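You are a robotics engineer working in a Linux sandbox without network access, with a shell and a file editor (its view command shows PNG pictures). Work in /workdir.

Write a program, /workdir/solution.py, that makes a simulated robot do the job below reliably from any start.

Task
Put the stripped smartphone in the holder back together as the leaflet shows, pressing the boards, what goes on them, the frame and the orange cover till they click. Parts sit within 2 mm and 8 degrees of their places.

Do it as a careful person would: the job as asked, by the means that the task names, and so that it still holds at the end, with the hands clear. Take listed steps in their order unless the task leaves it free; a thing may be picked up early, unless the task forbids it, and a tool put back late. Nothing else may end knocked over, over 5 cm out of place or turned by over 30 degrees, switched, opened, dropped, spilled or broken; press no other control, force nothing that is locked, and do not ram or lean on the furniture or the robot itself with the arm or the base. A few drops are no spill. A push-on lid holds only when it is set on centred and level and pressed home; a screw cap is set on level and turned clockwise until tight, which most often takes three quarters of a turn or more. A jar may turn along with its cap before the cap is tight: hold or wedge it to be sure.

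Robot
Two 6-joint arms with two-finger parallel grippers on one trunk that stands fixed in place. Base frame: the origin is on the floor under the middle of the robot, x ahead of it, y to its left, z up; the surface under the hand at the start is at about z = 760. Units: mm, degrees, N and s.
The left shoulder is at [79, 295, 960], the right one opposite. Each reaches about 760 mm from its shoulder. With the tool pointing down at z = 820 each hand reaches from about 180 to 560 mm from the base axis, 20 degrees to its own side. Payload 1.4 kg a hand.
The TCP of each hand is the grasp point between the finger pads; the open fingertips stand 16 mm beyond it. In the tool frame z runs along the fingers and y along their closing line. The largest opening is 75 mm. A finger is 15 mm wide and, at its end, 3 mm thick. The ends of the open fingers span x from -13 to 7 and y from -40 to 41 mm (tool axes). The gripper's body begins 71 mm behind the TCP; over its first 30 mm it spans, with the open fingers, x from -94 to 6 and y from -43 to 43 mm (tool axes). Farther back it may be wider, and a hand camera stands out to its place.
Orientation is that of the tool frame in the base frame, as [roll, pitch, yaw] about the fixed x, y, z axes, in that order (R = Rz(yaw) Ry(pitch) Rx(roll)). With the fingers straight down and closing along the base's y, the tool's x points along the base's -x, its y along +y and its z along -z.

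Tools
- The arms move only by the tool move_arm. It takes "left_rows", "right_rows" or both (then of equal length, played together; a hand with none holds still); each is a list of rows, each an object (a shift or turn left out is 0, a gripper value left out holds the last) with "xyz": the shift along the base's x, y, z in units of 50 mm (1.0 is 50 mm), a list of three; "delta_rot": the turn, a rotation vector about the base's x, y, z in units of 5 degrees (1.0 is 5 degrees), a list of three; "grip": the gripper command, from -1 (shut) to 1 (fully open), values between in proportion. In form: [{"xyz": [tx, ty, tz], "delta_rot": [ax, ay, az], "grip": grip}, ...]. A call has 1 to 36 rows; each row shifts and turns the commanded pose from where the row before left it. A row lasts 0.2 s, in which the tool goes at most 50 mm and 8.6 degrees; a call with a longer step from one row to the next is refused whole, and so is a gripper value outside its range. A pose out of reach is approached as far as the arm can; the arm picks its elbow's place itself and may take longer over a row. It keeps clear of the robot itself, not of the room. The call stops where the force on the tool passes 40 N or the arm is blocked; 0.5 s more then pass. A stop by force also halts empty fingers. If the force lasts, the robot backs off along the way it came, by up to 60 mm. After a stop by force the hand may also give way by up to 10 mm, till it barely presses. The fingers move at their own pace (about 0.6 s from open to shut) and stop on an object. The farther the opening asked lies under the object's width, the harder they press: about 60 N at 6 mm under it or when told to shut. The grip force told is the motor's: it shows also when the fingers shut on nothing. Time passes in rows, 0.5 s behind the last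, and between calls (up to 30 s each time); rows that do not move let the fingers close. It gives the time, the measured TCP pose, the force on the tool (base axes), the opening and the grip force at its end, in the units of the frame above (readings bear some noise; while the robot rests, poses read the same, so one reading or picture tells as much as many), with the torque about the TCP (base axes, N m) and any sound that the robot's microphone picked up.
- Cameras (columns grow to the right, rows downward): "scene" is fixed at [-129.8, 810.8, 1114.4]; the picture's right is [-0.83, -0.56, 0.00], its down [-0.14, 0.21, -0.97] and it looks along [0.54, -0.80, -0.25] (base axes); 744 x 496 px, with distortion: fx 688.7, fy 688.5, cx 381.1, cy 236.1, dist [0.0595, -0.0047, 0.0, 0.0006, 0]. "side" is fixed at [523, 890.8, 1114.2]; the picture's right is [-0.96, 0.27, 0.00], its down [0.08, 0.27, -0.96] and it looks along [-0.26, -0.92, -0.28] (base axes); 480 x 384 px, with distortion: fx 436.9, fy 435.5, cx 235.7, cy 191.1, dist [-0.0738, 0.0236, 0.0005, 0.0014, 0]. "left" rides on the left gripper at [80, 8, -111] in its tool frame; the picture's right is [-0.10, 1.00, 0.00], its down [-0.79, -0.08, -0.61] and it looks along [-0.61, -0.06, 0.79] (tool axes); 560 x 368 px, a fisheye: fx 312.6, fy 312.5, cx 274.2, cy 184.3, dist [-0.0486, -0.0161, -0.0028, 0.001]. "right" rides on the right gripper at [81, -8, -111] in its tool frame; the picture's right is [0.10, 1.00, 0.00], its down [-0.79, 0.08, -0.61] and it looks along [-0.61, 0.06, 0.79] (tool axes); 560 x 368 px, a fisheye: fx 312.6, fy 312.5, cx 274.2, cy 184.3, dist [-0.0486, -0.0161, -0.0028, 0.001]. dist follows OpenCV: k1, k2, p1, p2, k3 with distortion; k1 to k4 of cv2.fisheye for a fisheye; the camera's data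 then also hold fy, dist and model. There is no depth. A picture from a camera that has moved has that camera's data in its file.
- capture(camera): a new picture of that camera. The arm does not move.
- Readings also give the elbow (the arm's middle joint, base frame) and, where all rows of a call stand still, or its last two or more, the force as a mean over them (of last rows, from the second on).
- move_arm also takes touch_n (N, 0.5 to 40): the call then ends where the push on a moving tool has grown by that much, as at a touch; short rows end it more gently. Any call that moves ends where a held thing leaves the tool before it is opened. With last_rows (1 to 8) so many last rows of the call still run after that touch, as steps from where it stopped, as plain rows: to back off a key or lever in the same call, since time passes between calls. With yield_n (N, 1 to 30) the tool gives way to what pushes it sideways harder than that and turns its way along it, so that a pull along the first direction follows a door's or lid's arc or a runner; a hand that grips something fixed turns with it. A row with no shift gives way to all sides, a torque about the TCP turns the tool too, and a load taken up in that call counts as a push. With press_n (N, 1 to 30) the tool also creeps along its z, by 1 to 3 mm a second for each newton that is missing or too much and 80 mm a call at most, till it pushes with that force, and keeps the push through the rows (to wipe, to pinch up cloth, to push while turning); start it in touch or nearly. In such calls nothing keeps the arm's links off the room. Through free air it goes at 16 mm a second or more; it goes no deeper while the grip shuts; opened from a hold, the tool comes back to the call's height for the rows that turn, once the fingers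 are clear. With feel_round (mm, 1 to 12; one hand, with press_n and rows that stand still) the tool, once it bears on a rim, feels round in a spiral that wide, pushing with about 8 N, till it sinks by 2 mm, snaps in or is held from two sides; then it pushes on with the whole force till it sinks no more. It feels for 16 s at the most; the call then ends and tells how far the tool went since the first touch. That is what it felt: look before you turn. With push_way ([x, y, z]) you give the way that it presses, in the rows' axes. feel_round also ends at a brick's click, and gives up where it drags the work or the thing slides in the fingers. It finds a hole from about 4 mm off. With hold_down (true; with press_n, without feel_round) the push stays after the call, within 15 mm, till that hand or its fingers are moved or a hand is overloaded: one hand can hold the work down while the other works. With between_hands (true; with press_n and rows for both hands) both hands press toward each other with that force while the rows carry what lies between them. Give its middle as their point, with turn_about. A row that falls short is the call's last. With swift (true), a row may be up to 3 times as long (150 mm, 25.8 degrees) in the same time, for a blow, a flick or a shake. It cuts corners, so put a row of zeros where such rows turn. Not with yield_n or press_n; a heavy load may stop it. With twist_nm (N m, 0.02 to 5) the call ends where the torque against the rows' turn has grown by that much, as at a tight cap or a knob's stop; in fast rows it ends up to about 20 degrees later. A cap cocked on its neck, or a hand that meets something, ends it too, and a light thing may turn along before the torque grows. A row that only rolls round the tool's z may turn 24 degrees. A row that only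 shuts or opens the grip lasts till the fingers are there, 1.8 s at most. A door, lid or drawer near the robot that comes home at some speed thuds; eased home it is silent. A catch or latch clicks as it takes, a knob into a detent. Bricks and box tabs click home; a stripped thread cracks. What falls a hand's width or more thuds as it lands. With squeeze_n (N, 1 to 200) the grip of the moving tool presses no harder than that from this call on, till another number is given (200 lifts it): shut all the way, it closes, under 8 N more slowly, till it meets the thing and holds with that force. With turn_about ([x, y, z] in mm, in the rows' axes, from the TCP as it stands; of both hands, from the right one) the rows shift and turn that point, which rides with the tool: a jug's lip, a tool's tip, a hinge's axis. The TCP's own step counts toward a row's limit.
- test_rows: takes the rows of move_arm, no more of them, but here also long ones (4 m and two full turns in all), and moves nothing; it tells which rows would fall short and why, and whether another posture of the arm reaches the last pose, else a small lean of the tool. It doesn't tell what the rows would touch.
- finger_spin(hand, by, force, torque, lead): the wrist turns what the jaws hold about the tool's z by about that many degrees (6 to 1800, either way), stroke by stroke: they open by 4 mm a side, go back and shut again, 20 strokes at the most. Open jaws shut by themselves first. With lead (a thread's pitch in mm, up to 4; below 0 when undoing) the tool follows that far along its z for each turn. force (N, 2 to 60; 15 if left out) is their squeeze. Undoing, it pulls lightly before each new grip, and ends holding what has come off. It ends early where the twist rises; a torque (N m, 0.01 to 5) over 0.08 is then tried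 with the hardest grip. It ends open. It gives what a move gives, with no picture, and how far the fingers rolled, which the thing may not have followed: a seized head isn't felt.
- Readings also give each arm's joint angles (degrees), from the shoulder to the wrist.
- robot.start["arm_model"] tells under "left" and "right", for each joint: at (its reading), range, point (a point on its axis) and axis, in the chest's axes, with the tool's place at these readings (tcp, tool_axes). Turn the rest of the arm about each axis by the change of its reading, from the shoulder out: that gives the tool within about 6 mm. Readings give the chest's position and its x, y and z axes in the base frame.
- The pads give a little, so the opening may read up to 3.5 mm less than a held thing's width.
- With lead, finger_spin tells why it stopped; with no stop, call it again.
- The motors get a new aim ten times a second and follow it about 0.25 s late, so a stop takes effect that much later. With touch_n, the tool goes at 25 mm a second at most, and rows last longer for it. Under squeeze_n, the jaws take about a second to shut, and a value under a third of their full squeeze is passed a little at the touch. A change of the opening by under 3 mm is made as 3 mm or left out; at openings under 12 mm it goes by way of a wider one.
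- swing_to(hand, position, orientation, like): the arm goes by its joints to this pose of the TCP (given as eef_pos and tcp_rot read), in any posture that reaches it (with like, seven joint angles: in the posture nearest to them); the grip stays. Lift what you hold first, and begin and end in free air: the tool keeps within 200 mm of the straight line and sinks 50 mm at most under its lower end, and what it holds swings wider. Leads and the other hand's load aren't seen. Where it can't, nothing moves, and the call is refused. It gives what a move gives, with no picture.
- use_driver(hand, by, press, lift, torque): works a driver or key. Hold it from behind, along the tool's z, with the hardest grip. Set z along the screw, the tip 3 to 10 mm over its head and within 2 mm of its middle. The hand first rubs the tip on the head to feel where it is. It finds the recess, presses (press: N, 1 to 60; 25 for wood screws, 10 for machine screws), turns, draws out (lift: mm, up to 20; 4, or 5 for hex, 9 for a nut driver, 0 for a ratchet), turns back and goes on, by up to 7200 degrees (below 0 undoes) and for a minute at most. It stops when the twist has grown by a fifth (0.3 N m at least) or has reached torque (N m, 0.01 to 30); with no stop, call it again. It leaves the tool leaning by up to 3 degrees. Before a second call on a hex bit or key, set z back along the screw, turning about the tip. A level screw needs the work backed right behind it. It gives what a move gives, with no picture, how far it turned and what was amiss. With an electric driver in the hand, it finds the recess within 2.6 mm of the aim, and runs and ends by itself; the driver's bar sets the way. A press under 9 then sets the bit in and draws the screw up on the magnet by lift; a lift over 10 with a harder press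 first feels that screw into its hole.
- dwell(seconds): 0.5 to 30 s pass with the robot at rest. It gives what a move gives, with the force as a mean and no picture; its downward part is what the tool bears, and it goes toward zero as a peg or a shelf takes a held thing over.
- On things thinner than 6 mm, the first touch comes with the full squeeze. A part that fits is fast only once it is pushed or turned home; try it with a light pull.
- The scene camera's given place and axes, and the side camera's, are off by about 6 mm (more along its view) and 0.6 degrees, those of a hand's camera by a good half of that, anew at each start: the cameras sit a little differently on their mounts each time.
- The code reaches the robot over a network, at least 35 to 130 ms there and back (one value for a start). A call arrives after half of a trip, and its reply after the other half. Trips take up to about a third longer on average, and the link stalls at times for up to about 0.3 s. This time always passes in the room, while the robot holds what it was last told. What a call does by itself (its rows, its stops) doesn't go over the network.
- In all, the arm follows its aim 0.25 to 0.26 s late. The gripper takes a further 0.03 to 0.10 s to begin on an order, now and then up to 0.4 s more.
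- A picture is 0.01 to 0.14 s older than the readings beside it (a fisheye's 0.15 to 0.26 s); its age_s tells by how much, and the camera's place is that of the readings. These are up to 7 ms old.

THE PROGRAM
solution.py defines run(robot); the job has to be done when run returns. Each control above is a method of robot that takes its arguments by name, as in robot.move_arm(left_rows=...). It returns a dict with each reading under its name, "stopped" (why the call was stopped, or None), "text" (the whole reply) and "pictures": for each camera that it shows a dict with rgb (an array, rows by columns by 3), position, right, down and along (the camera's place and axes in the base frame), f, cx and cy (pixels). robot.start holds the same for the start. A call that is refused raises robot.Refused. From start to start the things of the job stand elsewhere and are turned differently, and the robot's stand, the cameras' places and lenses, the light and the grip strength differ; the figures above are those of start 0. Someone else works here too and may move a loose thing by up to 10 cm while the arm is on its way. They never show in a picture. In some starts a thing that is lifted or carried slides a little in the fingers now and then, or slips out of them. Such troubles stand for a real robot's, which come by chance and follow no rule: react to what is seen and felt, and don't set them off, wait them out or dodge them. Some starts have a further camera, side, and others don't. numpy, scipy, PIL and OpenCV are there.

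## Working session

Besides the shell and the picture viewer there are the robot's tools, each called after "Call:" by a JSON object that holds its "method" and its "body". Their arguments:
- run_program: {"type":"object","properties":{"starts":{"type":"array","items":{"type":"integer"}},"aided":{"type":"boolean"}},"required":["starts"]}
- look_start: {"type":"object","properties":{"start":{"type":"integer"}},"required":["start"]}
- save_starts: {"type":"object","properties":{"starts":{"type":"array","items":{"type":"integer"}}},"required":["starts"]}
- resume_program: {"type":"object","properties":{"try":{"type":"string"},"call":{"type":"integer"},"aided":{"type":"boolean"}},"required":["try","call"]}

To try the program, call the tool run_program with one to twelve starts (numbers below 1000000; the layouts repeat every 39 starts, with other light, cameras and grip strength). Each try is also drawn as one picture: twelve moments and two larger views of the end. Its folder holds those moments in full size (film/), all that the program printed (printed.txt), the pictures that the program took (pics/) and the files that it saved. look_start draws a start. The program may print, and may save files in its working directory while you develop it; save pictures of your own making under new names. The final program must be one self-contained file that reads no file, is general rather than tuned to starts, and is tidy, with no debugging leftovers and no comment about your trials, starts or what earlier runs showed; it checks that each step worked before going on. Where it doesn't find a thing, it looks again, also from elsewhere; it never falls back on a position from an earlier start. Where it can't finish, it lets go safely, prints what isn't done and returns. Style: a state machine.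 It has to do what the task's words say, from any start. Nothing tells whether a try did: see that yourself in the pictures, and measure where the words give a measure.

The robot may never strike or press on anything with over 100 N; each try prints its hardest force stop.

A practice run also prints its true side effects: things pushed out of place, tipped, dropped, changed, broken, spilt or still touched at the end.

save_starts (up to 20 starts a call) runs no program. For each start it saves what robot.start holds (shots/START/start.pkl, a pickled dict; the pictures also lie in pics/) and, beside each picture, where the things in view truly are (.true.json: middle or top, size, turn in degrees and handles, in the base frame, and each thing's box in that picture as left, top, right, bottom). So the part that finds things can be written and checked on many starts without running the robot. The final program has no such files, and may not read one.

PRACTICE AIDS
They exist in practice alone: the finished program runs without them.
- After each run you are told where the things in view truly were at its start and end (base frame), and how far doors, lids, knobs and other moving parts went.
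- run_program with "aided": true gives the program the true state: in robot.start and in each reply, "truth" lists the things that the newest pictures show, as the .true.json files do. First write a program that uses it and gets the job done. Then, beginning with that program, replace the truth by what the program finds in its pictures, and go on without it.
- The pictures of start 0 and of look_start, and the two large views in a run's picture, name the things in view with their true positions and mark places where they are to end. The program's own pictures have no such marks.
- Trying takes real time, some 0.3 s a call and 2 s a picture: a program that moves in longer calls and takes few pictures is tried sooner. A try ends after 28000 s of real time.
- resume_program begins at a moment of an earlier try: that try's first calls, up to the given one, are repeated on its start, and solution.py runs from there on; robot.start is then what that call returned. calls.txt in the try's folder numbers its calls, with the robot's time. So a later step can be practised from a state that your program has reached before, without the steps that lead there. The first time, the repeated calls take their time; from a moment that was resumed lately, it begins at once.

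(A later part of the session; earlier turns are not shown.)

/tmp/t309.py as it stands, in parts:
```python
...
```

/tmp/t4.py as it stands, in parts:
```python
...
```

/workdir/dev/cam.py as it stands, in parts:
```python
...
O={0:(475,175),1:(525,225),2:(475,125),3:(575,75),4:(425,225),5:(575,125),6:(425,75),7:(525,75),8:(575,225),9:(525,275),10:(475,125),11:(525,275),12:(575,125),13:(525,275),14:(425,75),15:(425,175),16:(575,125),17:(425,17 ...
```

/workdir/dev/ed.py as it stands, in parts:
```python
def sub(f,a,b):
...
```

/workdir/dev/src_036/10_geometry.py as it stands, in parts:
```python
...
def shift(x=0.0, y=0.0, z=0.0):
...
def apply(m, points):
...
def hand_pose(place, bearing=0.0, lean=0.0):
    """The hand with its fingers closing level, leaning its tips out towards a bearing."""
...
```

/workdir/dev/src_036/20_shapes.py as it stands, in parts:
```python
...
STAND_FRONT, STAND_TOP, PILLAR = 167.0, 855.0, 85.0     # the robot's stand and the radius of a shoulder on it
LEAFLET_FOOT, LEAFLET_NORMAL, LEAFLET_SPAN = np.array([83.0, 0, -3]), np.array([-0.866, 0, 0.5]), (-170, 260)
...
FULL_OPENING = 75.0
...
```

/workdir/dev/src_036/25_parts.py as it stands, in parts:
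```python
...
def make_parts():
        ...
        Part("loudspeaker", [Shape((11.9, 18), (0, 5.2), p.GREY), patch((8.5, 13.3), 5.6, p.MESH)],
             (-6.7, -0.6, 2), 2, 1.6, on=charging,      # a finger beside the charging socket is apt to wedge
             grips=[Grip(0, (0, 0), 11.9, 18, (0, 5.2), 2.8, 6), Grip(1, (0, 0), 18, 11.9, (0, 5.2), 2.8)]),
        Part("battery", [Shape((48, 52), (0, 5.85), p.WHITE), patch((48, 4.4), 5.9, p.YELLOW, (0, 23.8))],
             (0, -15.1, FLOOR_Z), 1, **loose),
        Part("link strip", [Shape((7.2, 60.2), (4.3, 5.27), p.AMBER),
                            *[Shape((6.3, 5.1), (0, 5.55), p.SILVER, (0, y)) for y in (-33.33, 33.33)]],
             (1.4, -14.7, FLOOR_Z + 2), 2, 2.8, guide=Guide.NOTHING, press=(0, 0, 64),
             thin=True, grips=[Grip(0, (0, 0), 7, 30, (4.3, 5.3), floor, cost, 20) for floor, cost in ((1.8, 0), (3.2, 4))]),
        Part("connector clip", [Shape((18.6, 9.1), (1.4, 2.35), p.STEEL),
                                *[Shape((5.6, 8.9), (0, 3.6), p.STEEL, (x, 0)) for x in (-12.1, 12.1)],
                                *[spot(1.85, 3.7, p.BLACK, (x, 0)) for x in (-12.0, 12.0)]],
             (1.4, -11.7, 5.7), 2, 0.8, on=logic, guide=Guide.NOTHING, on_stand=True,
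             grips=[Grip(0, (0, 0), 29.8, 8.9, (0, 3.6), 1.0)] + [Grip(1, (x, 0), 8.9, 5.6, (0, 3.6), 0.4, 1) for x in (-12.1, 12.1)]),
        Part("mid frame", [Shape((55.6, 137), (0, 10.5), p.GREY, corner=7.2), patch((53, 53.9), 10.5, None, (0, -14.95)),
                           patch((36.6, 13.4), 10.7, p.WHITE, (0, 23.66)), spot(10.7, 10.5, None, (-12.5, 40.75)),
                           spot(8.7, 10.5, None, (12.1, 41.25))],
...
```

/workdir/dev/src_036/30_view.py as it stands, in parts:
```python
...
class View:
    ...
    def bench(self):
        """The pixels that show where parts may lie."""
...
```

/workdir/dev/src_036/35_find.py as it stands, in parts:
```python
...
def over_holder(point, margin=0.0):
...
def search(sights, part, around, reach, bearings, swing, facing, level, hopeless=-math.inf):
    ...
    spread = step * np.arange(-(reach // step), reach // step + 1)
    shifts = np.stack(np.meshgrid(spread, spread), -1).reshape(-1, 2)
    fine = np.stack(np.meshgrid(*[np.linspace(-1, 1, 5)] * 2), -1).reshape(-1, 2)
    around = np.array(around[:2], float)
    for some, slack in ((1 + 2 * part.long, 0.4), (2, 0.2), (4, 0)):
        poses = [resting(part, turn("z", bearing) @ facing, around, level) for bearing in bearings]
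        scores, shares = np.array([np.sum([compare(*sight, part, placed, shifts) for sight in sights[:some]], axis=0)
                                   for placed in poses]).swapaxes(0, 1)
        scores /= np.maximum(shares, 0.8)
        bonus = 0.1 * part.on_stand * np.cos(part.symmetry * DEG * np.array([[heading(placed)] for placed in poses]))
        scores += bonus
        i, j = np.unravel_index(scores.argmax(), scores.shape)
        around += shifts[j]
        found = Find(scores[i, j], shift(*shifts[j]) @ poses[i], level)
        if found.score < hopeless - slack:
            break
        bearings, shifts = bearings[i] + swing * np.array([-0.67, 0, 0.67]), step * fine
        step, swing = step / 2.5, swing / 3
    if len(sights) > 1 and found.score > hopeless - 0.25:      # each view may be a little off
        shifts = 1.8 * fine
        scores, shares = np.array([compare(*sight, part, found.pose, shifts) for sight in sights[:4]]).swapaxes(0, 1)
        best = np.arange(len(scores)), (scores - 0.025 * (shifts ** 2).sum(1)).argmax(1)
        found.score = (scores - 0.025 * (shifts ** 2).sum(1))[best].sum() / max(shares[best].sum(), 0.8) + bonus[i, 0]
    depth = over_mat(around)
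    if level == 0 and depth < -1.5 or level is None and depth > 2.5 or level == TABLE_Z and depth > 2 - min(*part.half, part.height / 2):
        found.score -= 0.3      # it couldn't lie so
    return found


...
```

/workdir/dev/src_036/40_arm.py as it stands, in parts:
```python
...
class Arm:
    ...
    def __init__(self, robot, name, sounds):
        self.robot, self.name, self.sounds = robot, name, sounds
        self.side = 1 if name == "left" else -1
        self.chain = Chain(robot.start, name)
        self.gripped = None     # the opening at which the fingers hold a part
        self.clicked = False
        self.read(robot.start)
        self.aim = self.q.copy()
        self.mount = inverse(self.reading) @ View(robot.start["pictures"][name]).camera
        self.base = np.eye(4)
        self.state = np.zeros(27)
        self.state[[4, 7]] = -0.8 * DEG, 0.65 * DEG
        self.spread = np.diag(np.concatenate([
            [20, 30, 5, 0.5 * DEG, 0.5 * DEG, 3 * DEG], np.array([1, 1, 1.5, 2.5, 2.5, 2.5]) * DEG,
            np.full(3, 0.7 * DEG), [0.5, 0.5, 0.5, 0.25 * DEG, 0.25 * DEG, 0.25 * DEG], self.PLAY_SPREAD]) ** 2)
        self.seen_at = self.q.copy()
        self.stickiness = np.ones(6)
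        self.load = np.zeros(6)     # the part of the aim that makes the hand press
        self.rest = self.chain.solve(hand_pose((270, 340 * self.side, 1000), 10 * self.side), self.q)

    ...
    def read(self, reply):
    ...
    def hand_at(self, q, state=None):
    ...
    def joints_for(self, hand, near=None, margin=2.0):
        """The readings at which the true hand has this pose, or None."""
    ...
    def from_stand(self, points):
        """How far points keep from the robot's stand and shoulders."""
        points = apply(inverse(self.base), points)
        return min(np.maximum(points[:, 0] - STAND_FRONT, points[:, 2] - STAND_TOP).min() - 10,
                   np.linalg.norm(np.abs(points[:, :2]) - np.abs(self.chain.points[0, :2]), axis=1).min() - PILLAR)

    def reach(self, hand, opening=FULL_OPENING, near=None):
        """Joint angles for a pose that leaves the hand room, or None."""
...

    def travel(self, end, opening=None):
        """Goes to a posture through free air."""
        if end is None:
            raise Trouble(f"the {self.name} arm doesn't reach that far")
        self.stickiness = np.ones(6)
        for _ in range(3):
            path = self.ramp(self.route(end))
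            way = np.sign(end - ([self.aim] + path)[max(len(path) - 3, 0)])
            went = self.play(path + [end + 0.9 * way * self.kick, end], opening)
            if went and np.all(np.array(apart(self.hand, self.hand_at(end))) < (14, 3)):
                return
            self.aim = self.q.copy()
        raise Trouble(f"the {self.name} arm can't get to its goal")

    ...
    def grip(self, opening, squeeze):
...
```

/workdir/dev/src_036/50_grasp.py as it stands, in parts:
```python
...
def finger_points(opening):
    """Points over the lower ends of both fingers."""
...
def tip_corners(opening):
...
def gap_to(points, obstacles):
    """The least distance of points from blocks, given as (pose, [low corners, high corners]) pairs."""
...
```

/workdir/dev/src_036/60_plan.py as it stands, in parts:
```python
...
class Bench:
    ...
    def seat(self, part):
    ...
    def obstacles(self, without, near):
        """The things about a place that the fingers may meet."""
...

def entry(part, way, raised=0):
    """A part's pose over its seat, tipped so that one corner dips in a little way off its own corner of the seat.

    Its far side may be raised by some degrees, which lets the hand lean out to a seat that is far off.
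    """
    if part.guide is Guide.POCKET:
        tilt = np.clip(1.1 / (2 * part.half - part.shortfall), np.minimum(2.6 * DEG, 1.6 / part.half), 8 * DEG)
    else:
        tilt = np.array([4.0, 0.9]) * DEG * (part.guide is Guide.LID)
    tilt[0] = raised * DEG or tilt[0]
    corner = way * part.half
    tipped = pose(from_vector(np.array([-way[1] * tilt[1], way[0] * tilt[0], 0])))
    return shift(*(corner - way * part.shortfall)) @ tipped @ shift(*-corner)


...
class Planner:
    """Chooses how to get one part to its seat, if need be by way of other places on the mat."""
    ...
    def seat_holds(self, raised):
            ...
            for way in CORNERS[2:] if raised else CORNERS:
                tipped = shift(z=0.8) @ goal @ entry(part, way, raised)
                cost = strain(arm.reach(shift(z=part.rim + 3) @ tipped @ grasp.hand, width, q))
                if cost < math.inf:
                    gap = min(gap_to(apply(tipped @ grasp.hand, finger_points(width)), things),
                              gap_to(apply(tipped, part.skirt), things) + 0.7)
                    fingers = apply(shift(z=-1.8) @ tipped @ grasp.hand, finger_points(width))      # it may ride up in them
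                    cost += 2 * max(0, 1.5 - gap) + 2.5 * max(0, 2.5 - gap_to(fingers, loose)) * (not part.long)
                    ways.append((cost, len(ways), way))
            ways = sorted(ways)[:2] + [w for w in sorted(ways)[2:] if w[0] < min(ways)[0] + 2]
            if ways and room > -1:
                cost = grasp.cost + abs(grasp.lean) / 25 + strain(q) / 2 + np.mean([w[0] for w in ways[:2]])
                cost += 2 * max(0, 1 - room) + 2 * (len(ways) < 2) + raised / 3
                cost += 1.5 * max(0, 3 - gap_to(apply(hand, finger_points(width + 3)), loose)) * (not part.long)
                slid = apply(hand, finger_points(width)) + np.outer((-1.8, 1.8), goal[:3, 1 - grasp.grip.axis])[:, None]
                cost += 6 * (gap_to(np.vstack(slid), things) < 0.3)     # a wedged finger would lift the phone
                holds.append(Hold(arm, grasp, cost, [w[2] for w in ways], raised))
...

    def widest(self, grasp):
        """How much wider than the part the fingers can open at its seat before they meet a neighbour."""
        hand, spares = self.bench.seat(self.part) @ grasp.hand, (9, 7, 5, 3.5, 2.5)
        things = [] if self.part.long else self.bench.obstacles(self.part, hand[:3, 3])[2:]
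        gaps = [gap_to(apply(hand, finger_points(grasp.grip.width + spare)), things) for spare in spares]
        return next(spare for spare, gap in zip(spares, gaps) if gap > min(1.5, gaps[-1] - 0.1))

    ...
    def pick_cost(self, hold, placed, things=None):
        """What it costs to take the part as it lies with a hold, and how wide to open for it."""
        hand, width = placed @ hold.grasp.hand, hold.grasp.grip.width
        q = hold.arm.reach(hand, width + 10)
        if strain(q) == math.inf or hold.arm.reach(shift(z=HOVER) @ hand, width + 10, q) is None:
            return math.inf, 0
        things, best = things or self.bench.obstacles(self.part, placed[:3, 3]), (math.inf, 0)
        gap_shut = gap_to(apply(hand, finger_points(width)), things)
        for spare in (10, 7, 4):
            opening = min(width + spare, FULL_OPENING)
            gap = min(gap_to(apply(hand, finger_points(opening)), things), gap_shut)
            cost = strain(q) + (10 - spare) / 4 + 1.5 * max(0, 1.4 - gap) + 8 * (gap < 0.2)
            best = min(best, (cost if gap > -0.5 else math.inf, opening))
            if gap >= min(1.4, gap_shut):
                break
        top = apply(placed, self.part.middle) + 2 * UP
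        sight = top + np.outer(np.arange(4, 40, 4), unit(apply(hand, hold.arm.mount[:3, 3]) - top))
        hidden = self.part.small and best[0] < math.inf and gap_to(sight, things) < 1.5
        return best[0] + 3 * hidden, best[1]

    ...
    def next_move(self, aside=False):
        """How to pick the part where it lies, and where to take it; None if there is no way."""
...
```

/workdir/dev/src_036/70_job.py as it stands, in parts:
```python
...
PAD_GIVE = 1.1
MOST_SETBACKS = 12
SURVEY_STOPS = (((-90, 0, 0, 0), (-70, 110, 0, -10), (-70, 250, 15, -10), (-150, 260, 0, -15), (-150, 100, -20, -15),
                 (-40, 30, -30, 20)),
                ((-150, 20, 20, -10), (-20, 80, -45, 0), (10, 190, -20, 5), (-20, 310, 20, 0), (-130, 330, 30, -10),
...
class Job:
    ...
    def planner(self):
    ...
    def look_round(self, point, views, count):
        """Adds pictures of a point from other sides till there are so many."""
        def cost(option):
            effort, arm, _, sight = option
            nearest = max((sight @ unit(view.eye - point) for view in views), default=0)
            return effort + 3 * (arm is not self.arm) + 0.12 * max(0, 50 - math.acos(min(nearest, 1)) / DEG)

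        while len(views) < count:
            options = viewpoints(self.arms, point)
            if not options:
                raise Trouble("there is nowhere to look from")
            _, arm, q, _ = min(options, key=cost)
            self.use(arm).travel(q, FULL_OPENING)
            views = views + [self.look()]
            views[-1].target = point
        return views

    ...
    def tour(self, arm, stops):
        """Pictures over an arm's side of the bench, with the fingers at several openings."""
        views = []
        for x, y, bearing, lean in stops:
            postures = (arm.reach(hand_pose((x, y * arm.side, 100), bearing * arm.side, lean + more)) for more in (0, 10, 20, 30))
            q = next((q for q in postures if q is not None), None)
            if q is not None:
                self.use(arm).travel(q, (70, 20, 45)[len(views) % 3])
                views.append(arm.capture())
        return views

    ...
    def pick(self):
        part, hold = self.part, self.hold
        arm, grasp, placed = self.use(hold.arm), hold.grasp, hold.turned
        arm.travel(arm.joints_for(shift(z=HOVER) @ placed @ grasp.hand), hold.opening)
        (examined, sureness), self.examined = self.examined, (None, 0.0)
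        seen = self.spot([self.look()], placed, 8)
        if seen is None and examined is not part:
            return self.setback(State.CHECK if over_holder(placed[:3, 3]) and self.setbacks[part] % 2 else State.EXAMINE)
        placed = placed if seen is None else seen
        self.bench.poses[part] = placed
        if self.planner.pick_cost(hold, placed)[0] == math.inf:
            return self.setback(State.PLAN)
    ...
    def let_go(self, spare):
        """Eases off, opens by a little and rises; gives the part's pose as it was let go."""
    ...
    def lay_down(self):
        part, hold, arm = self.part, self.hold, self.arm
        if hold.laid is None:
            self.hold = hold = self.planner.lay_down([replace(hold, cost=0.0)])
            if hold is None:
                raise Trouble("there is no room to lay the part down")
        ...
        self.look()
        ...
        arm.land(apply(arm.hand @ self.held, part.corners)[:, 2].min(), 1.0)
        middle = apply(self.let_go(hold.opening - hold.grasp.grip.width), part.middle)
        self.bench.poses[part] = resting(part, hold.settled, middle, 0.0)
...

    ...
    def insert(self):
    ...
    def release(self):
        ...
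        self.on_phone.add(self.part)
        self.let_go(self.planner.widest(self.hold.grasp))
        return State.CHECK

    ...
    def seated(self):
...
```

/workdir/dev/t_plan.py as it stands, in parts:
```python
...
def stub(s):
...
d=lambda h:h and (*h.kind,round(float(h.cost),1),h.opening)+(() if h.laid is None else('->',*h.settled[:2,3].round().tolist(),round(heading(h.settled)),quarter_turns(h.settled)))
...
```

```bash
cd /workdir/dev; grep -n -A14 "PLAN link" /workdir/runs/036_start292/log.txt | head -40 | cut -c1-160; sed -n 40,100p src/20_shapes.py
```

```text
392:== PLAN link strip t 1139.3 cpu 111
393-  hold ('left', 0, -90, 0) -4.7 (0, 0) [-150.    -40.      0.      0.      0.    120.01]
394-== PICK link strip t 1139.3 cpu 114
395-  spot 0.54 [-0.57  0.18  0.    0.    0.   -0.5 ]
396-  near share 0.90 like 0.20 [ 0.29  0.3   0.   -0.01  0.    0.  ]
397-  near share 0.89 like 0.21 [-0.12  0.06  0.   -0.01  0.    0.06]
398-  at grasp 4 [ 0.93  0.92  0.23  0.13  0.2  -0.23] [26.2  56.4  66.67 59.26 88.7  -5.  ]
399-  held share 0.87 like 0.13 [-0.   -0.03  1.76  0.32 -0.01 -0.35]
400-  shut -1.1 out 0.01 1.8
401-== LAY_DOWN link strip t 1160.2 cpu 115
402-  opened 10.0 0.1 [-0.09  0.1  -0.08] {'snap': 7, 'pop': 0}
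403-== NEXT link strip t 1176.3 cpu 115
404:== PLAN link strip t 1176.3 cpu 115
405-  hold ('left', 0, 90, -3) -0.6 (0, 0) False
406-== PICK link strip t 1176.3 cpu 115
407-  spot -0.33 [-11.82  -2.55   0.     0.     0.     2.95]
408-== EXAMINE link strip t 1185.5 cpu 115
409-  not here [-150.35  -41.01    2.77]
410-== NEXT link strip t 1198.3 cpu 119
411-== SURVEY link strip t 1198.3 cpu 119
412-  found mid frame 1.40 0.0 [ 12.8  294.8    0.     0.     0.    16.66]
413-  found rear cover 1.26 0.0 [  25.2  -317.6     0.      0.      0.    -84.68]
414-  found connector clip 1.02 6.8 [-97.82 -76.3    6.8    0.     0.     3.32]
415-  found link strip 0.20 -6.0 [100.06 274.86  -6.     0.     0.     4.66]
416-== NEXT link strip t 1234.2 cpu 136
417:== PLAN link strip t 1234.2 cpu 136
418-== EXAMINE link strip t 1234.2 cpu 136
419-  not here [100.06 274.86  -3.23]
420-== NEXT link strip t 1269.3 cpu 141
421-== SURVEY link strip t 1269.3 cpu 141
422-  found rear cover 1.06 0.0 [  26.   -318.      0.      0.      0.    -86.69]
423-  found mid frame 1.06 0.0 [  8.   294.     0.     0.     0.    11.33]
424-  found connector clip 1.15 6.8 [-97.34 -75.55   6.8    0.     0.    -2.01]
425-  found link strip 0.29 -6.0 [105.1  292.14  -6.     0.     0.   159.33]
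426-== NEXT link strip t 1307.6 cpu 158
427:== PLAN link strip t 1307.6 cpu 158
428-== EXAMINE link strip t 1307.6 cpu 158
429-  examined link strip 0.35 -6.0 [109.76 286.34  -6.     0.     0.    -8.01]
430:== PLAN link strip t 1339.9 cpu 161
431-== EXAMINE link strip t 1339.9 cpu 162
# y along the phone towards its camera end and z up.

TABLE_Z, TABLE_EDGE, STAND_Z = -6.0, -220.0, 6.8
MAT = (-190.2, 79.9, -330.8, 330.8)
JAWS = [(30.9, 35.95, -21.25, 21.25), (-35.95, -30.9, -21.25, 21.25),
        (-16.3, 16.3, 71.5, 76.53), (-16.3, 16.3, -76.53, -71.5)]
JAW_Z = 19.3
HOLDER = (39.92, 88.0, 15.58)
FLOOR_Z = 19.5
TRAVEL_Z = 68.0
MAT_HEIGHT = 760 - TABLE_Z       # over the floor, roughly
STAND_FRONT, STAND_TOP, PILLAR = 167.0, 855.0, 85.0     # the robot's stand and the radius of a shoulder on it
LEAFLET_FOOT, LEAFLET_NORMAL, LEAFLET_SPAN = np.array([83.0, 0, -3]), np.array([-0.866, 0, 0.5]), (-170, 260)
HOLDER_CORNERS = np.array([[x * sx, y * sy, z] for sx, sy in itertools.product((-1, 1), (-1, -0.3, 0.3, 1))
                           for x, y, z in ((41, 89, 0), (41, 89, 16), (36, 77, 22))])
KNOB_CORNERS = np.array(list(itertools.product((-10, 10), (-112, -88), (0, 19))), float)
BENCH_AREA, WOOD_AREA = ((shift(z=TABLE_Z), (x, 200, -450, 450)) for x in (TABLE_EDGE, -30))
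MAT_AREA, HOLDER_AREA = (np.eye(4), MAT), (shift(z=FLOOR_Z), (-34, 34, -76, 76))
LEAFLET_AREAS = [(shift(LEAFLET_FOOT[0]) @ turn("y", -tilt), (-2, 400, LEAFLET_SPAN[0] - 4, LEAFLET_SPAN[1] + 4)) for tilt in (0, 60)]


def bench_edges():
    x, y, z = HOLDER
    x0, x1, y0, y1 = MAT
    rows = [outline(*jaw, JAW_Z, YELLOW - DARK, gap=1.5) for jaw in JAWS]
    for inward, a, b in (((-1, 0, 0), (x, -y, z), (x, y, z)), ((0, 1, 0), (-x, -y, z), (x, -y, z)),
                         ((0, -1, 0), (-x, y, z), (x, y, z))):
        rows.append(edge(a, b, inward, DARK - BLUE, (np.array(inward),) * 2, gap=3.0, trim=3.0))
    for inward, a, b, beyond in (((-1, 0, 0), (x1, y0, 0), (x1, y1, 0), WOOD),
                                 ((1, 0, 0), (x0, y0, 0), (x0, y1, 0), DARK),
                                 ((0, 1, 0), (x0, y0, 0), (x1, y0, 0), DARK),
                                 ((0, -1, 0), (x0, y1, 0), (x1, y1, 0), DARK)):
        rows.append(edge(a, b, inward, BLUE - beyond, gap=7.0, trim=15.0))
    return np.vstack(rows)


BENCH_EDGES = bench_edges()

# ---------------------------------------------------------------- the hand
# In the tool frame the straight side of the fingers faces the camera (+x), and they flare out
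# on the other side.

TIP_Z, TIP_HALF, TIP_THICK = 15.9, 6.0, 2.7
TIP = np.array([0, 0, TIP_Z])
FULL_OPENING = 75.0
WRIST, WRIST_LINK = np.array([-44, 0, -166.3]), 74.0      # where the last two axes meet, and how far behind the one before lies
HAND_HULL = np.array([[x, y, z] for x, z, half in ((6, -58, 55), (-94, -60, 55), (-98, -130, 45), (-90, -200, 50),
                                                   (0, -200, 50), (102, -110, 24), (82, -92, 24))
                      for y in (-half, half)])
FINGER_SECTIONS = [(TIP_Z, -TIP_HALF, TIP_THICK), (1, -18, 5.2), (-12.3, -30, 7.5), (-28, -48, 14), (-45, -70, 21),
                   (-60, -90, 23)]      # z, the flared side's x, thickness


def finger_corners(opening, side):
    return np.array([[x, side * (opening / 2 + y), z] for z, back, thick in FINGER_SECTIONS
                     for x in (TIP_HALF, back) for y in (0, thick)])


def finger_edges(opening):
    rows = []
    for side in (-1, 1):
```

```bash
cd /workdir/dev; cat ed.py; cat > /tmp/e1.py <<'E'
import sys; sys.path.insert(0,'/workdir/dev')
from ed import *
sub('20','''LEAFLET_FOOT, LEAFLET_NORMAL''','''PARKING, PARKED_RADIUS = np.array([270.0, 340, 1000]), 110.0      # where the left hand rests, and the room that it needs
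LEAFLET_FOOT, LEAFLET_NORMAL''') if False else None
s=open('/workdir/dev/src/20_shapes.py').read()
s=s.replace('LEAFLET_FOOT, LEAFLET_NORMAL, LEAFLET_SPAN =','PARKING, PARKED_RADIUS = np.array([270.0, 340, 1000]), 100.0      # where the left hand rests, and the room that it needs\nLEAFLET_FOOT, LEAFLET_NORMAL, LEAFLET_SPAN =')
open('/workdir/dev/src/20_shapes.py','w').write(s)
sub('40','hand_pose((270, 340 * self.side, 1000), 10 * self.side)','hand_pose(PARKING * [1, self.side, 1], 10 * self.side)')
sub('40','''"""How far points keep from the robot's stand and shoulders."""''','''"""How far points keep from the robot's stand, its shoulders and its other hand at rest."""''')
sub('40','''axis=1).min() - PILLAR)''','''axis=1).min() - PILLAR,
                   np.linalg.norm(points[:, :2] - PARKING[:2] * [1, -self.side], axis=1).min() - PARKED_RADIUS)''')
sub('40','''    def travel(self, end, opening=None):
        """Goes to a posture through free air."""''','''    def travel(self, end, opening=None, within=(14, 3)):
        """Goes through free air to within so many millimetres and degrees of a posture."""''')
sub('40','''self.hand_at(end))) < (14, 3)):
                return
            self.aim = self.q.copy()
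        raise''','''self.hand_at(end))) < within):
                return
            self.aim = self.q.copy()
        raise''')
sub('70','self.use(arm).travel(q, FULL_OPENING)','self.use(arm).travel(q, FULL_OPENING, ROUGHLY)')
sub('70','(70, 20, 45)[len(views) % 3])','(70, 20, 45)[len(views) % 3], ROUGHLY)')
sub('70','MOST_SETBACKS = 12\n','MOST_SETBACKS = 12\nROUGHLY = (24, 5)       # near enough for a picture\n')
# finding
sub('35','''        scores /= np.maximum(shares, 0.8)
        bonus''','''        scores = scores / np.maximum(shares, 0.8) - 0.4 * np.maximum(0.8 - shares, 0)
        bonus''')
sub('35','''        found.score = (scores - 0.025 * (shifts ** 2).sum(1))[best].sum() / max(shares[best].sum(), 0.8) + bonus[i, 0]
''','''        share = shares[best].sum()
        found.score = (scores - 0.025 * (shifts ** 2).sum(1))[best].sum() / max(share, 0.8) - 0.4 * max(0.8 - share, 0) + bonus[i, 0]
''')
sub('35','''        found.score -= 0.3      # it couldn't lie so
''','''        found.score -= 0.3      # it couldn't lie so
    found.score -= np.clip(0.01 * (-depth - 20), 0, 0.25)       # few things get far off the mat
''')
# strip
sub('25','((1.8, 0), (3.2, 4))','((1.8, 0), (3.2, 4), (3.9, 6))')
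sub('60','''            best = min(best, (cost if gap > -0.5 else math.inf, opening))''','''            best = min(best, (cost if gap > -0.5 - 0.8 * (self.part.thin and self.part.long) else math.inf, opening))''')
sub('60','''                    ways.append((cost, len(ways), way))''','''                    cost += np.clip(-0.03 * way[1] * part.guide.value * goal[1, 3], 0, 1.5)       # the phone's far end may climb its jaw
                    ways.append((cost, len(ways), way))''')
sub('60','''    def widest(self, grasp):
        """How much wider than the part the fingers can open at its seat before they meet a neighbour."""
        hand, spares = self.bench.seat(self.part) @ grasp.hand, (9, 7, 5, 3.5, 2.5)
        things = [] if self.part.long else self.bench.obstacles(self.part, hand[:3, 3])[2:]
''','''    def widest(self, grasp, placed):
        """How much wider than the part the fingers can open round it before they meet a neighbour."""
        hand, on_phone = placed @ grasp.hand, over_holder(placed[:3, 3])
        spares = (16, 12) * (not on_phone) + (9, 7, 5, 3.5, 2.5)
        things = [] if self.part.long and on_phone else self.bench.obstacles(self.part, hand[:3, 3])[1 + on_phone:]
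''')
sub('70','self.let_go(self.planner.widest(self.hold.grasp))','self.let_go(self.planner.widest(self.hold.grasp, self.bench.seat(self.part)))')
sub('70','self.let_go(hold.opening - hold.grasp.grip.width), part.middle','self.let_go(self.planner.widest(hold.grasp, hold.laid)), part.middle')
E
python /tmp/e1.py; python /tmp/t4.py | tail -6; python /tmp/t309.py | sed -n 2,9p
```

```text
def sub(f,a,b):
    import glob
    f=glob.glob(f'/workdir/dev/src/{f}*')[0];s=open(f).read();assert s.count(a)==1,(f,s.count(a),a);open(f,'w').write(s.replace(a,b))
def cut(f,a,b,new=''):
    """replace from marker a up to (not including) marker b"""
    import glob
    f=glob.glob(f'/workdir/dev/src/{f}*')[0];s=open(f).read();assert s.count(a)==1,(f,s.count(a),a);i=s.index(a);j=s.index(b,i+1) if b else len(s);open(f,'w').write(s[:i]+new+s[j:])
[('left', 0, 90, -3, 2.5, 0.0), ('left', 0, 90, -3, 3.4, 0.0), ('left', 0, 90, -3, 4.4, 0.0), ('left', 0, -90, 4, 4.9, 0.0), ('left', 0, 90, -2, 5.3, 0.0), ('left', 0, 90, -2, 5.6, 0.0), ('left', 0, -90, 4, 5.6, 0.0), ('left', 0, 90, -3, 5.7, 0.0)]
(0, 0, 0, 0, 0, 0) None
(-0.2, -2.7, 0.9, 0, 4.5, 0) None
(-0.2, -2.7, 0.9, 0, -4.5, 0) None
(2, 0, 1, 0, 8, 0) None
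(3, 2, 1, 1, 0, 3) None
0.15 main camera [ 66. 292.] -0.08 0.0 [0. 0. 1.]
0.15 main camera [-180.  296.] -0.12 0.0 [0. 1. 0.]
0.15 main camera [-180.  250.] -0.21 0.0 [0. 1. 0.]
[[12.0, 370.0], [66.0, 292.0], [-92.0, -332.0], [14.0, -130.0], [-152.0, 126.0], [90.0, 270.0], [-180.0, 296.0], [32.0, -124.0], [-2.0, 378.0], [-2.0, -338.0], [-180.0, 250.0], [-180.0, 320.0]]
      main camera [ 72. 294.] [0. 0. 1.] 0.0 -0.08
      main camera [ 72. 294.] [0. 1. 0.] 0.0 -0.49
      main camera [ 72. 294.] [ 0.  0. -1.] 0.0 -0.36
Find(score=np.float64(-0.07869638805026209), pose=array([[  0.8 ,  -0.6 ,   0.  ,  73.79],
```

```bash
cd /workdir/dev; cat > /tmp/t5.py <<'E'
import sys; sys.path.insert(0,'/workdir/dev')
from t_plan import *
for L in (30,8,0):
  arms,b=stub(L)
  for p in b.parts[:12]: b.poses[p]=b.seat(p);b.seated.append(p)
  p=b.parts[12];pl=Planner(b,arms,p)
  print(Counter((h.grasp.grip.floor,h.grasp.lean) for h in pl.holds))
  placed=b.seat(p);b.poses[p]=placed;things=b.obstacles(p,placed[:3,3])
  seen=set()
  for h in pl.holds:
    k=(h.grasp.grip.floor,h.grasp.lean)
    if k in seen: continue
    seen.add(k)
    hand=placed@h.grasp.hand
    print(k,round(h.cost,1),[round(gap_to(apply(hand,finger_points(7+4)),[t]),1) for t in things],pl.pick_cost(h,placed), h.arm.reach(shift(z=HOVER)@hand,17) is not None, apply(h.grasp.hand,tip_corners(7))[:,2].min().round(2))
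  print(d(pl.next_move()))
E
python /tmp/t5.py
```

```text
Counter({(1.8, -30): 6, (3.2, -30): 6, (3.9, -30): 6, (1.8, 38): 4, (1.8, -15): 4, (3.2, 38): 4, (3.2, -15): 4, (3.9, -15): 4, (1.8, 30): 3, (3.2, 30): 3})
(1.8, -30) 2.5 [np.float64(23.3), np.float64(3.8), np.float64(24.9), np.float64(28.3), np.float64(30.7), np.float64(24.3), np.float64(17.8), np.float64(11.2), np.float64(9.1), np.float64(9.2), np.float64(12.4), np.float64(10.9), np.float64(18.4), np.float64(-2.0)] (inf, 0) False 1.8
(1.8, 38) 4.9 [np.float64(23.4), np.float64(3.9), np.float64(50.7), np.float64(54.1), np.float64(56.4), np.float64(28.0), np.float64(21.5), np.float64(22.5), np.float64(22.0), np.float64(22.1), np.float64(37.3), np.float64(35.6), np.float64(22.0), np.float64(-2.0)] (inf, 0) False 1.86
(1.8, -15) 5.3 [np.float64(23.5), np.float64(4.0), np.float64(33.0), np.float64(36.0), np.float64(38.0), np.float64(27.3), np.float64(20.0), np.float64(16.0), np.float64(14.4), np.float64(14.5), np.float64(23.5), np.float64(22.2), np.float64(21.6), np.float64(-1.9)] (inf, 0) False 2.0
(3.2, -30) 7.6 [np.float64(24.8), np.float64(5.3), np.float64(24.9), np.float64(28.2), np.float64(30.5), np.float64(25.6), np.float64(19.3), np.float64(12.5), np.float64(10.2), np.float64(10.2), np.float64(13.3), np.float64(11.9), np.float64(19.6), np.float64(-0.5)] (inf, 0) False 3.3
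(1.8, 30) 9.0 [np.float64(23.3), np.float64(3.8), np.float64(50.1), np.float64(53.6), np.float64(55.8), np.float64(33.1), np.float64(26.1), np.float64(19.0), np.float64(18.8), np.float64(19.0), np.float64(36.1), np.float64(34.4), np.float64(27.3), np.float64(-2.0)] (inf, 0) False 1.8
(3.2, 38) 9.7 [np.float64(24.9), np.float64(5.4), np.float64(51.5), np.float64(54.9), np.float64(57.1), np.float64(28.4), np.float64(22.2), np.float64(23.5), np.float64(22.9), np.float64(23.0), np.float64(38.3), np.float64(36.6), np.float64(22.4), np.float64(-0.5)] (inf, 0) False 3.36
(3.2, -15) 10.3 [np.float64(24.7), np.float64(5.2), np.float64(34.6), np.float64(37.6), np.float64(39.5), np.float64(26.4), np.float64(19.4), np.float64(17.6), np.float64(16.0), np.float64(16.1), np.float64(25.0), np.float64(23.7), np.float64(20.6), np.float64(-0.6)] (inf, 0) False 3.25
(3.9, -30) 10.3 [np.float64(25.6), np.float64(6.1), np.float64(25.3), np.float64(28.6), np.float64(30.9), np.float64(25.8), np.float64(19.7), np.float64(13.3), np.float64(10.9), np.float64(11.0), np.float64(14.0), np.float64(12.6), np.float64(19.8), np.float64(0.2)] (inf, 0) False 4.05
(3.9, -15) 13.2 [np.float64(25.5), np.float64(6.0), np.float64(35.9), np.float64(38.9), np.float64(40.8), np.float64(25.6), np.float64(18.8), np.float64(18.7), np.float64(17.2), np.float64(17.3), np.float64(26.1), np.float64(24.7), np.float64(19.7), np.float64(0.1)] (inf, 0) False 4.0
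(3.2, 30) 13.9 [np.float64(24.8), np.float64(5.3), np.float64(51.7), np.float64(55.2), np.float64(57.5), np.float64(32.4), np.float64(25.7), np.float64(20.6), np.float64(20.5), np.float64(20.6), np.float64(37.6), np.float64(35.9), np.float64(26.5), np.float64(-0.5)] (inf, 0) False 3.3
None
Counter({(1.8, -15): 4, (1.8, 38): 4, (1.8, 30): 4, (3.2, -15): 4, (3.2, 38): 4, (3.9, -15): 4, (3.2, 30): 4, (1.8, -30): 3, (3.2, -30): 3, (3.9, -30): 3})
(1.8, -30) -2.5 [np.float64(23.3), np.float64(3.8), np.float64(24.9), np.float64(28.3), np.float64(30.7), np.float64(24.3), np.float64(17.8), np.float64(11.2), np.float64(9.1), np.float64(9.2), np.float64(12.4), np.float64(10.9), np.float64(18.4), np.float64(-2.0)] (inf, 0) True 1.8
(1.8, -15) -0.9 [np.float64(23.5), np.float64(4.0), np.float64(33.0), np.float64(36.0), np.float64(38.0), np.float64(27.3), np.float64(20.0), np.float64(16.0), np.float64(14.4), np.float64(14.5), np.float64(23.5), np.float64(22.2), np.float64(21.6), np.float64(-1.9)] (inf, 0) True 2.0
(1.8, 38) 0.1 [np.float64(23.4), np.float64(3.9), np.float64(50.7), np.float64(54.1), np.float64(56.4), np.float64(28.0), np.float64(21.5), np.float64(22.5), np.float64(22.0), np.float64(22.1), np.float64(37.3), np.float64(35.6), np.float64(22.0), np.float64(-2.0)] (inf, 0) True 1.86
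(1.8, 30) 2.5 [np.float64(23.3), np.float64(3.8), np.float64(54.4), np.float64(57.8), np.float64(60.1), np.float64(28.2), np.float64(21.4), np.float64(23.3), np.float64(23.2), np.float64(23.3), np.float64(40.3), np.float64(38.6), np.float64(22.4), np.float64(-2.0)] (inf, 0) True 1.8
(3.2, -30) 2.6 [np.float64(24.8), np.float64(5.3), np.float64(24.9), np.float64(28.2), np.float64(30.5), np.float64(25.6), np.float64(19.3), np.float64(12.5), np.float64(10.2), np.float64(10.2), np.float64(13.3), np.float64(11.9), np.float64(19.6), np.float64(-0.5)] (np.float64(11.194180352821633), 17) True 3.3
(3.2, -15) 4.1 [np.float64(24.7), np.float64(5.2), np.float64(34.6), np.float64(37.6), np.float64(39.5), np.float64(26.4), np.float64(19.4), np.float64(17.6), np.float64(16.0), np.float64(16.1), np.float64(25.0), np.float64(23.7), np.float64(20.6), np.float64(-0.6)] (np.float64(12.686636658597163), 17) True 3.25
(3.2, 38) 4.9 [np.float64(24.9), np.float64(5.4), np.float64(51.5), np.float64(54.9), np.float64(57.1), np.float64(28.4), np.float64(22.2), np.float64(23.5), np.float64(22.9), np.float64(23.0), np.float64(38.3), np.float64(36.6), np.float64(22.4), np.float64(-0.5)] (np.float64(11.717226079680167), 17) True 3.36
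(3.9, -30) 5.4 [np.float64(25.6), np.float64(6.1), np.float64(25.3), np.float64(28.6), np.float64(30.9), np.float64(25.8), np.float64(19.7), np.float64(13.3), np.float64(10.9), np.float64(11.0), np.float64(14.0), np.float64(12.6), np.float64(19.8), np.float64(0.2)] (np.float64(2.0726275663948925), 17) True 4.05
(3.9, -15) 7.0 [np.float64(25.5), np.float64(6.0), np.float64(35.9), np.float64(38.9), np.float64(40.8), np.float64(25.6), np.float64(18.8), np.float64(18.7), np.float64(17.2), np.float64(17.3), np.float64(26.1), np.float64(24.7), np.float64(19.7), np.float64(0.1)] (np.float64(11.61883263754632), 17) True 4.0
(3.2, 30) 7.5 [np.float64(24.8), np.float64(5.3), np.float64(56.1), np.float64(59.5), np.float64(61.7), np.float64(27.6), np.float64(21.1), np.float64(25.0), np.float64(24.8), np.float64(24.9), np.float64(42.0), np.float64(40.3), np.float64(21.6), np.float64(-0.5)] (np.float64(13.655152091045764), 17) True 3.3
('left', 0, 90, -3, 7.5, 17)
Counter({(1.8, 10): 10, (1.8, 20): 8, (1.8, 30): 8, (1.8, 38): 8, (3.2, 10): 8, (3.2, 20): 8, (3.2, 30): 8, (3.2, 38): 8, (3.9, 10): 8, (3.9, 20): 8, (3.9, 0): 5, (1.8, 0): 4, (3.2, 0): 4, (1.8, -15): 3, (1.8, -30): 3, (3.2, -15): 3, (3.2, -30): 3, (3.9, -15): 3, (3.9, -30): 3})
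(1.8, -15) -3.5 [np.float64(23.5), np.float64(4.0), np.float64(33.0), np.float64(36.0), np.float64(38.0), np.float64(27.3), np.float64(20.0), np.float64(16.0), np.float64(14.4), np.float64(14.5), np.float64(23.5), np.float64(22.2), np.float64(21.6), np.float64(-1.9)] (inf, 0) True 2.0
(1.8, 10) -3.5 [np.float64(23.5), np.float64(4.0), np.float64(59.0), np.float64(62.7), np.float64(65.2), np.float64(26.8), np.float64(21.5), np.float64(22.3), np.float64(23.4), np.float64(23.6), np.float64(43.9), np.float64(42.3), np.float64(20.9), np.float64(-1.8)] (inf, 0) True 2.01
(1.8, -30) -2.9 [np.float64(23.3), np.float64(3.8), np.float64(24.9), np.float64(28.3), np.float64(30.7), np.float64(24.3), np.float64(17.8), np.float64(11.2), np.float64(9.1), np.float64(9.2), np.float64(12.4), np.float64(10.9), np.float64(18.4), np.float64(-2.0)] (inf, 0) True 1.8
(1.8, 20) -2.5 [np.float64(23.5), np.float64(4.0), np.float64(58.1), np.float64(61.7), np.float64(64.1), np.float64(27.8), np.float64(21.4), np.float64(23.7), np.float64(24.2), np.float64(24.4), np.float64(43.3), np.float64(41.7), np.float64(21.8), np.float64(-1.9)] (inf, 0) True 2.0
(1.8, 30) -1.7 [np.float64(23.3), np.float64(3.8), np.float64(57.9), np.float64(61.7), np.float64(64.0), np.float64(28.5), np.float64(23.4), np.float64(21.4), np.float64(22.2), np.float64(22.4), np.float64(42.7), np.float64(41.1), np.float64(22.7), np.float64(-2.0)] (inf, 0) True 1.8
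(1.8, 0) -1.6 [np.float64(23.6), np.float64(4.1), np.float64(59.1), np.float64(62.9), np.float64(65.2), np.float64(23.4), np.float64(19.1), np.float64(21.2), np.float64(23.0), np.float64(23.2), np.float64(44.1), np.float64(42.6), np.float64(17.8), np.float64(-1.8)] (inf, 0) True 2.05
(1.8, 38) -1.3 [np.float64(23.4), np.float64(3.9), np.float64(57.7), np.float64(61.5), np.float64(63.8), np.float64(26.9), np.float64(22.6), np.float64(21.5), np.float64(22.0), np.float64(22.2), np.float64(42.5), np.float64(41.0), np.float64(21.4), np.float64(-2.0)] (inf, 0) True 1.86
(3.2, 10) 1.2 [np.float64(24.8), np.float64(5.3), np.float64(60.2), np.float64(63.9), np.float64(66.4), np.float64(26.5), np.float64(21.2), np.float64(23.5), np.float64(24.6), np.float64(24.8), np.float64(45.0), np.float64(43.5), np.float64(20.7), np.float64(-0.6)] (np.float64(11.007664873256543), 17) True 3.26
(3.2, -15) 1.4 [np.float64(24.7), np.float64(5.2), np.float64(34.6), np.float64(37.6), np.float64(39.5), np.float64(26.4), np.float64(19.4), np.float64(17.6), np.float64(16.0), np.float64(16.1), np.float64(25.0), np.float64(23.7), np.float64(20.6), np.float64(-0.6)] (np.float64(11.004371405922683), 17) True 3.25
(3.2, -30) 2.2 [np.float64(24.8), np.float64(5.3), np.float64(24.9), np.float64(28.2), np.float64(30.5), np.float64(25.6), np.float64(19.3), np.float64(12.5), np.float64(10.2), np.float64(10.2), np.float64(13.3), np.float64(11.9), np.float64(19.6), np.float64(-0.5)] (np.float64(10.924999999999997), 17) True 3.3
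(3.2, 20) 2.3 [np.float64(24.7), np.float64(5.2), np.float64(60.4), np.float64(64.0), np.float64(66.4), np.float64(26.3), np.float64(19.9), np.float64(26.0), np.float64(26.5), np.float64(26.7), np.float64(45.6), np.float64(44.0), np.float64(20.4), np.float64(-0.6)] (np.float64(11.003181289931018), 17) True 3.25
(3.2, 0) 2.6 [np.float64(24.8), np.float64(5.3), np.float64(59.1), np.float64(62.9), np.float64(65.2), np.float64(24.2), np.float64(19.9), np.float64(21.4), np.float64(23.0), np.float64(23.2), np.float64(44.1), np.float64(42.6), np.float64(18.6), np.float64(-0.5)] (np.float64(12.497652132083527), 17) True 3.3
(3.2, 30) 3.0 [np.float64(24.8), np.float64(5.3), np.float64(57.1), np.float64(60.9), np.float64(63.3), np.float64(30.1), np.float64(25.0), np.float64(21.1), np.float64(21.5), np.float64(21.7), np.float64(41.9), np.float64(40.4), np.float64(24.4), np.float64(-0.5)] (np.float64(10.924999999999997), 17) True 3.3
(3.2, 38) 3.5 [np.float64(24.9), np.float64(5.4), np.float64(57.9), np.float64(61.7), np.float64(64.0), np.float64(27.9), np.float64(23.5), np.float64(22.2), np.float64(22.4), np.float64(22.6), np.float64(42.7), np.float64(41.1), np.float64(22.3), np.float64(-0.5)] (np.float64(10.840953277930929), 17) True 3.36
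(3.9, 10) 4.0 [np.float64(25.5), np.float64(6.0), np.float64(62.3), np.float64(66.0), np.float64(68.5), np.float64(25.1), np.float64(19.8), np.float64(25.6), np.float64(26.7), np.float64(26.9), np.float64(47.1), np.float64(45.6), np.float64(19.3), np.float64(0.2)] (np.float64(9.898109091922137), 17) True 4.01
(3.9, -15) 4.2 [np.float64(25.5), np.float64(6.0), np.float64(35.9), np.float64(38.9), np.float64(40.8), np.float64(25.6), np.float64(18.8), np.float64(18.7), np.float64(17.2), np.float64(17.3), np.float64(26.1), np.float64(24.7), np.float64(19.7), np.float64(0.1)] (np.float64(9.879371405922683), 17) True 4.0
(3.9, 20) 4.9 [np.float64(25.5), np.float64(6.0), np.float64(60.6), np.float64(64.3), np.float64(66.7), np.float64(26.6), np.float64(20.2), np.float64(26.3), np.float64(26.8), np.float64(26.9), np.float64(45.9), np.float64(44.2), np.float64(20.6), np.float64(0.1)] (np.float64(9.878181289931018), 17) True 4.0
(3.9, 0) 4.9 [np.float64(25.6), np.float64(6.1), np.float64(60.2), np.float64(63.9), np.float64(66.2), np.float64(23.9), np.float64(19.6), np.float64(22.5), np.float64(24.0), np.float64(24.2), np.float64(45.1), np.float64(43.6), np.float64(18.4), np.float64(0.2)] (np.float64(3.4912898913691355), 17) True 4.05
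(3.9, -30) 5.0 [np.float64(25.6), np.float64(6.1), np.float64(25.3), np.float64(28.6), np.float64(30.9), np.float64(25.8), np.float64(19.7), np.float64(13.3), np.float64(10.9), np.float64(11.0), np.float64(14.0), np.float64(12.6), np.float64(19.8), np.float64(0.2)] (np.float64(1.7999999999999983), 17) True 4.05
('left', 0, 90, -3, 6.8, 17)
```

```bash
cd /workdir/dev; cat > /tmp/e1.py <<'E'
import sys; sys.path.insert(0,'/workdir/dev')
from ed import *
sub('60','''def entry(part''','''def hovering(placed, hand):
    """A hand's pose over where it takes a part; over the phone, which may be far off, it stays lower."""
    return shift(z=12 if over_holder(placed[:3, 3]) else HOVER) @ placed @ hand


def entry(part''')
sub('60','hold.arm.reach(shift(z=HOVER) @ hand, width + 10, q)','hold.arm.reach(hovering(placed, hold.grasp.hand), width + 10, q)')
sub('70','arm.joints_for(shift(z=HOVER) @ placed @ grasp.hand)','arm.joints_for(hovering(placed, grasp.hand))')
E
python /tmp/e1.py; python /tmp/t4.py | tail -5; cat > /tmp/t6.py <<'E'
import sys; sys.path.insert(0,'/workdir/dev')
from t_plan import *
for L in map(int,sys.argv[1:]):
  arms,b=stub(L);print(L,O[L])
  for p in b.parts:
    pl=Planner(b,arms,p);b.poses[p]=b.seat(p)@shift(1,1,1.3)
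    h=pl.next_move();print('  ',p.name,len(pl.holds),d(pl.holds[0]) if pl.holds else None,pl.holds[0].raised,[w.tolist() for w in pl.holds[0].ways],'|',d(h))
    b.poses[p]=b.seat(p);b.seated.append(p)
E
python /tmp/t6.py 30 36
```

```text
(0, 0, 0, 0, 0, 0) None
(-0.2, -2.7, 0.9, 0, 4.5, 0) None
(-0.2, -2.7, 0.9, 0, -4.5, 0) None
(2, 0, 1, 0, 8, 0) None
(3, 2, 1, 1, 0, 3) None
30 (625, 225)
   headphone module 10 ('left', 1, 0, 4, -1.2, 0.0) 0 [[-1.0, 1.0], [1.0, 1.0], [-1.0, -1.0]] | ('left', 1, 0, 4, -1.2, np.float64(22.9))
   selfie camera 14 ('left', 1, 0, 3, -1.0, 0.0) 0 [[-1.0, 1.0], [1.0, 1.0], [-1.0, -1.0]] | ('left', 1, 0, 3, -1.0, np.float64(19.1))
   earpiece 7 ('left', 1, 0, 4, -0.7, 0.0) 0 [[1.0, 1.0], [-1.0, 1.0], [-1.0, -1.0], [1.0, -1.0]] | ('left', 1, 0, 4, -0.7, np.float64(16.95))
   vibration motor 5 ('left', 1, 0, 4, 1.4, 0.0) 0 [[-1.0, -1.0], [-1.0, 1.0]] | ('left', 1, 0, 4, 2.1, np.float64(19.85))
   charging board 5 ('left', 1, 0, 4, -0.1, 0.0) 0 [[-1.0, -1.0], [-1.0, 1.0]] | ('left', 1, 0, 4, 0.6, 17)
   logic board 16 ('left', 1, 0, 3, 1.1, 0.0) 0 [[1.0, 1.0], [-1.0, 1.0], [-1.0, -1.0], [1.0, -1.0]] | ('left', 1, 0, 3, 1.1, 22)
   sim reader 10 ('left', 1, 0, 4, 0.0, 0.0) 0 [[1.0, 1.0], [-1.0, 1.0], [-1.0, -1.0], [1.0, -1.0]] | ('left', 1, 0, 4, 0.0, np.float64(25.1))
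   shield can 8 ('left', 1, 0, 3, -0.4, 0.0) 0 [[-1.0, 1.0], [-1.0, -1.0], [1.0, 1.0]] | ('left', 1, 0, 3, -0.3, np.float64(24.05))
   wide camera 10 ('left', 1, 0, 4, 0.5, 0.0) 0 [[-1.0, 1.0], [1.0, 1.0], [-1.0, -1.0]] | ('left', 1, 0, 4, 1.7, np.float64(20.0))
   main camera 13 ('left', 1, 0, 3, -2.3, 0.0) 0 [[-1.0, 1.0], [1.0, 1.0], [-1.0, -1.0]] | ('left', 1, 0, 3, -2.1, np.float64(21.9))
   loudspeaker 9 ('left', 1, 0, 4, -0.2, 0.0) 0 [[-1.0, -1.0], [-1.0, 1.0]] | ('left', 1, 0, 4, -0.1, 28)
   battery 5 ('left', 1, 0, 4, -1.4, 0.0) 0 [[-1.0, -1.0], [1.0, -1.0], [-1.0, 1.0], [1.0, 1.0]] | ('left', 1, 0, 4, -1.4, np.float64(62.0))
   link strip 44 ('left', 0, 90, -3, 2.5, 0.0) 10 [[-1.0, 1.0], [-1.0, -1.0]] | None
   connector clip 14 ('left', 1, 0, 3, 0.3, 0.0) 0 [[1.0, 1.0], [1.0, -1.0], [-1.0, 1.0], [-1.0, -1.0]] | ('left', 1, 0, 3, 0.4, 18.9)
   mid frame 22 ('left', 0, 90, -3, -0.8, 0.0) 10 [[-1.0, 1.0], [-1.0, -1.0]] | ('left', 1, 0, 4, 13.1, 66.5, '->', -150.0, -40.0, 0, 0)
   rear cover 25 ('left', 0, 90, -3, -1.3, 0.0) 10 [[-1.0, 1.0], [-1.0, -1.0]] | None
36 (625, 125)
   headphone module 5 ('left', 1, 0, 4, 0.0, 0.0) 0 [[-1.0, 1.0], [-1.0, -1.0]] | ('left', 1, 0, 4, 1.2, np.float64(22.9))
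   selfie camera 9 ('left', 1, 0, 4, -0.6, 0.0) 0 [[-1.0, 1.0], [1.0, 1.0], [-1.0, -1.0]] | ('left', 1, 0, 4, -0.6, np.float64(19.1))
   earpiece 5 ('left', 1, 0, 4, -0.4, 0.0) 0 [[-1.0, 1.0], [1.0, 1.0], [-1.0, -1.0]] | ('left', 1, 0, 4, -0.3, np.float64(16.95))
   vibration motor 5 ('right', 1, 0, 4, 0.2, 0.0) 0 [[-1.0, -1.0], [-1.0, 1.0]] | ('right', 1, 0, 4, 0.4, np.float64(19.85))
   charging board 10 ('right', 1, 0, 4, -1.5, 0.0) 0 [[-1.0, -1.0], [1.0, -1.0], [-1.0, 1.0], [1.0, 1.0]] | ('right', 1, 0, 4, -1.5, 17)
   logic board 9 ('left', 1, 0, 4, 1.6, 0.0) 0 [[-1.0, 1.0], [1.0, 1.0], [-1.0, -1.0], [1.0, -1.0]] | ('left', 1, 0, 4, 1.6, 22)
   sim reader 3 ('left', 1, 0, 4, 3.5, 0.0) 0 [[-1.0, 1.0], [-1.0, -1.0]] | ('left', 1, 0, 4, 7.8, np.float64(25.1))
   shield can 8 ('left', 1, 0, 4, 0.5, 0.0) 0 [[-1.0, 1.0], [-1.0, -1.0], [1.0, 1.0]] | ('left', 1, 0, 4, 1.1, np.float64(24.05))
   wide camera 5 ('left', 1, 0, 4, 1.8, 0.0) 0 [[-1.0, 1.0], [-1.0, -1.0]] | ('left', 1, 0, 4, 4.3, np.float64(20.0))
   main camera 7 ('left', 1, 0, 4, -1.7, 0.0) 0 [[-1.0, 1.0], [1.0, 1.0], [-1.0, -1.0]] | ('left', 1, 0, 4, -1.0, np.float64(21.9))
   loudspeaker 10 ('right', 1, 0, 4, -0.9, 0.0) 0 [[-1.0, -1.0], [1.0, -1.0], [-1.0, 1.0]] | ('right', 1, 0, 4, -0.9, 28)
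   battery 3 ('right', 1, 0, 4, -0.5, 0.0) 0 [[-1.0, -1.0], [-1.0, 1.0], [1.0, -1.0]] | ('right', 1, 0, 4, 0.4, np.float64(62.0))
   link strip 11 ('right', 0, -90, -3, 5.2, 0.0) 10 [[-1.0, 1.0], [-1.0, -1.0]] | None
   connector clip 6 ('left', 1, 0, 4, 1.8, 0.0) 0 [[1.0, 1.0], [1.0, -1.0], [-1.0, 1.0], [-1.0, -1.0]] | ('left', 1, 0, 4, 2.7, 18.9)
   mid frame 10 ('right', 0, -90, -3, 2.1, 0.0) 10 [[-1.0, -1.0], [-1.0, 1.0]] | ('left', 1, 0, 4, 16.2, 66.5, '->', -150.0, -40.0, 0, 0)
   rear cover 12 ('right', 0, -90, -3, 1.2, 0.0) 10 [[-1.0, -1.0], [-1.0, 1.0]] | None
```

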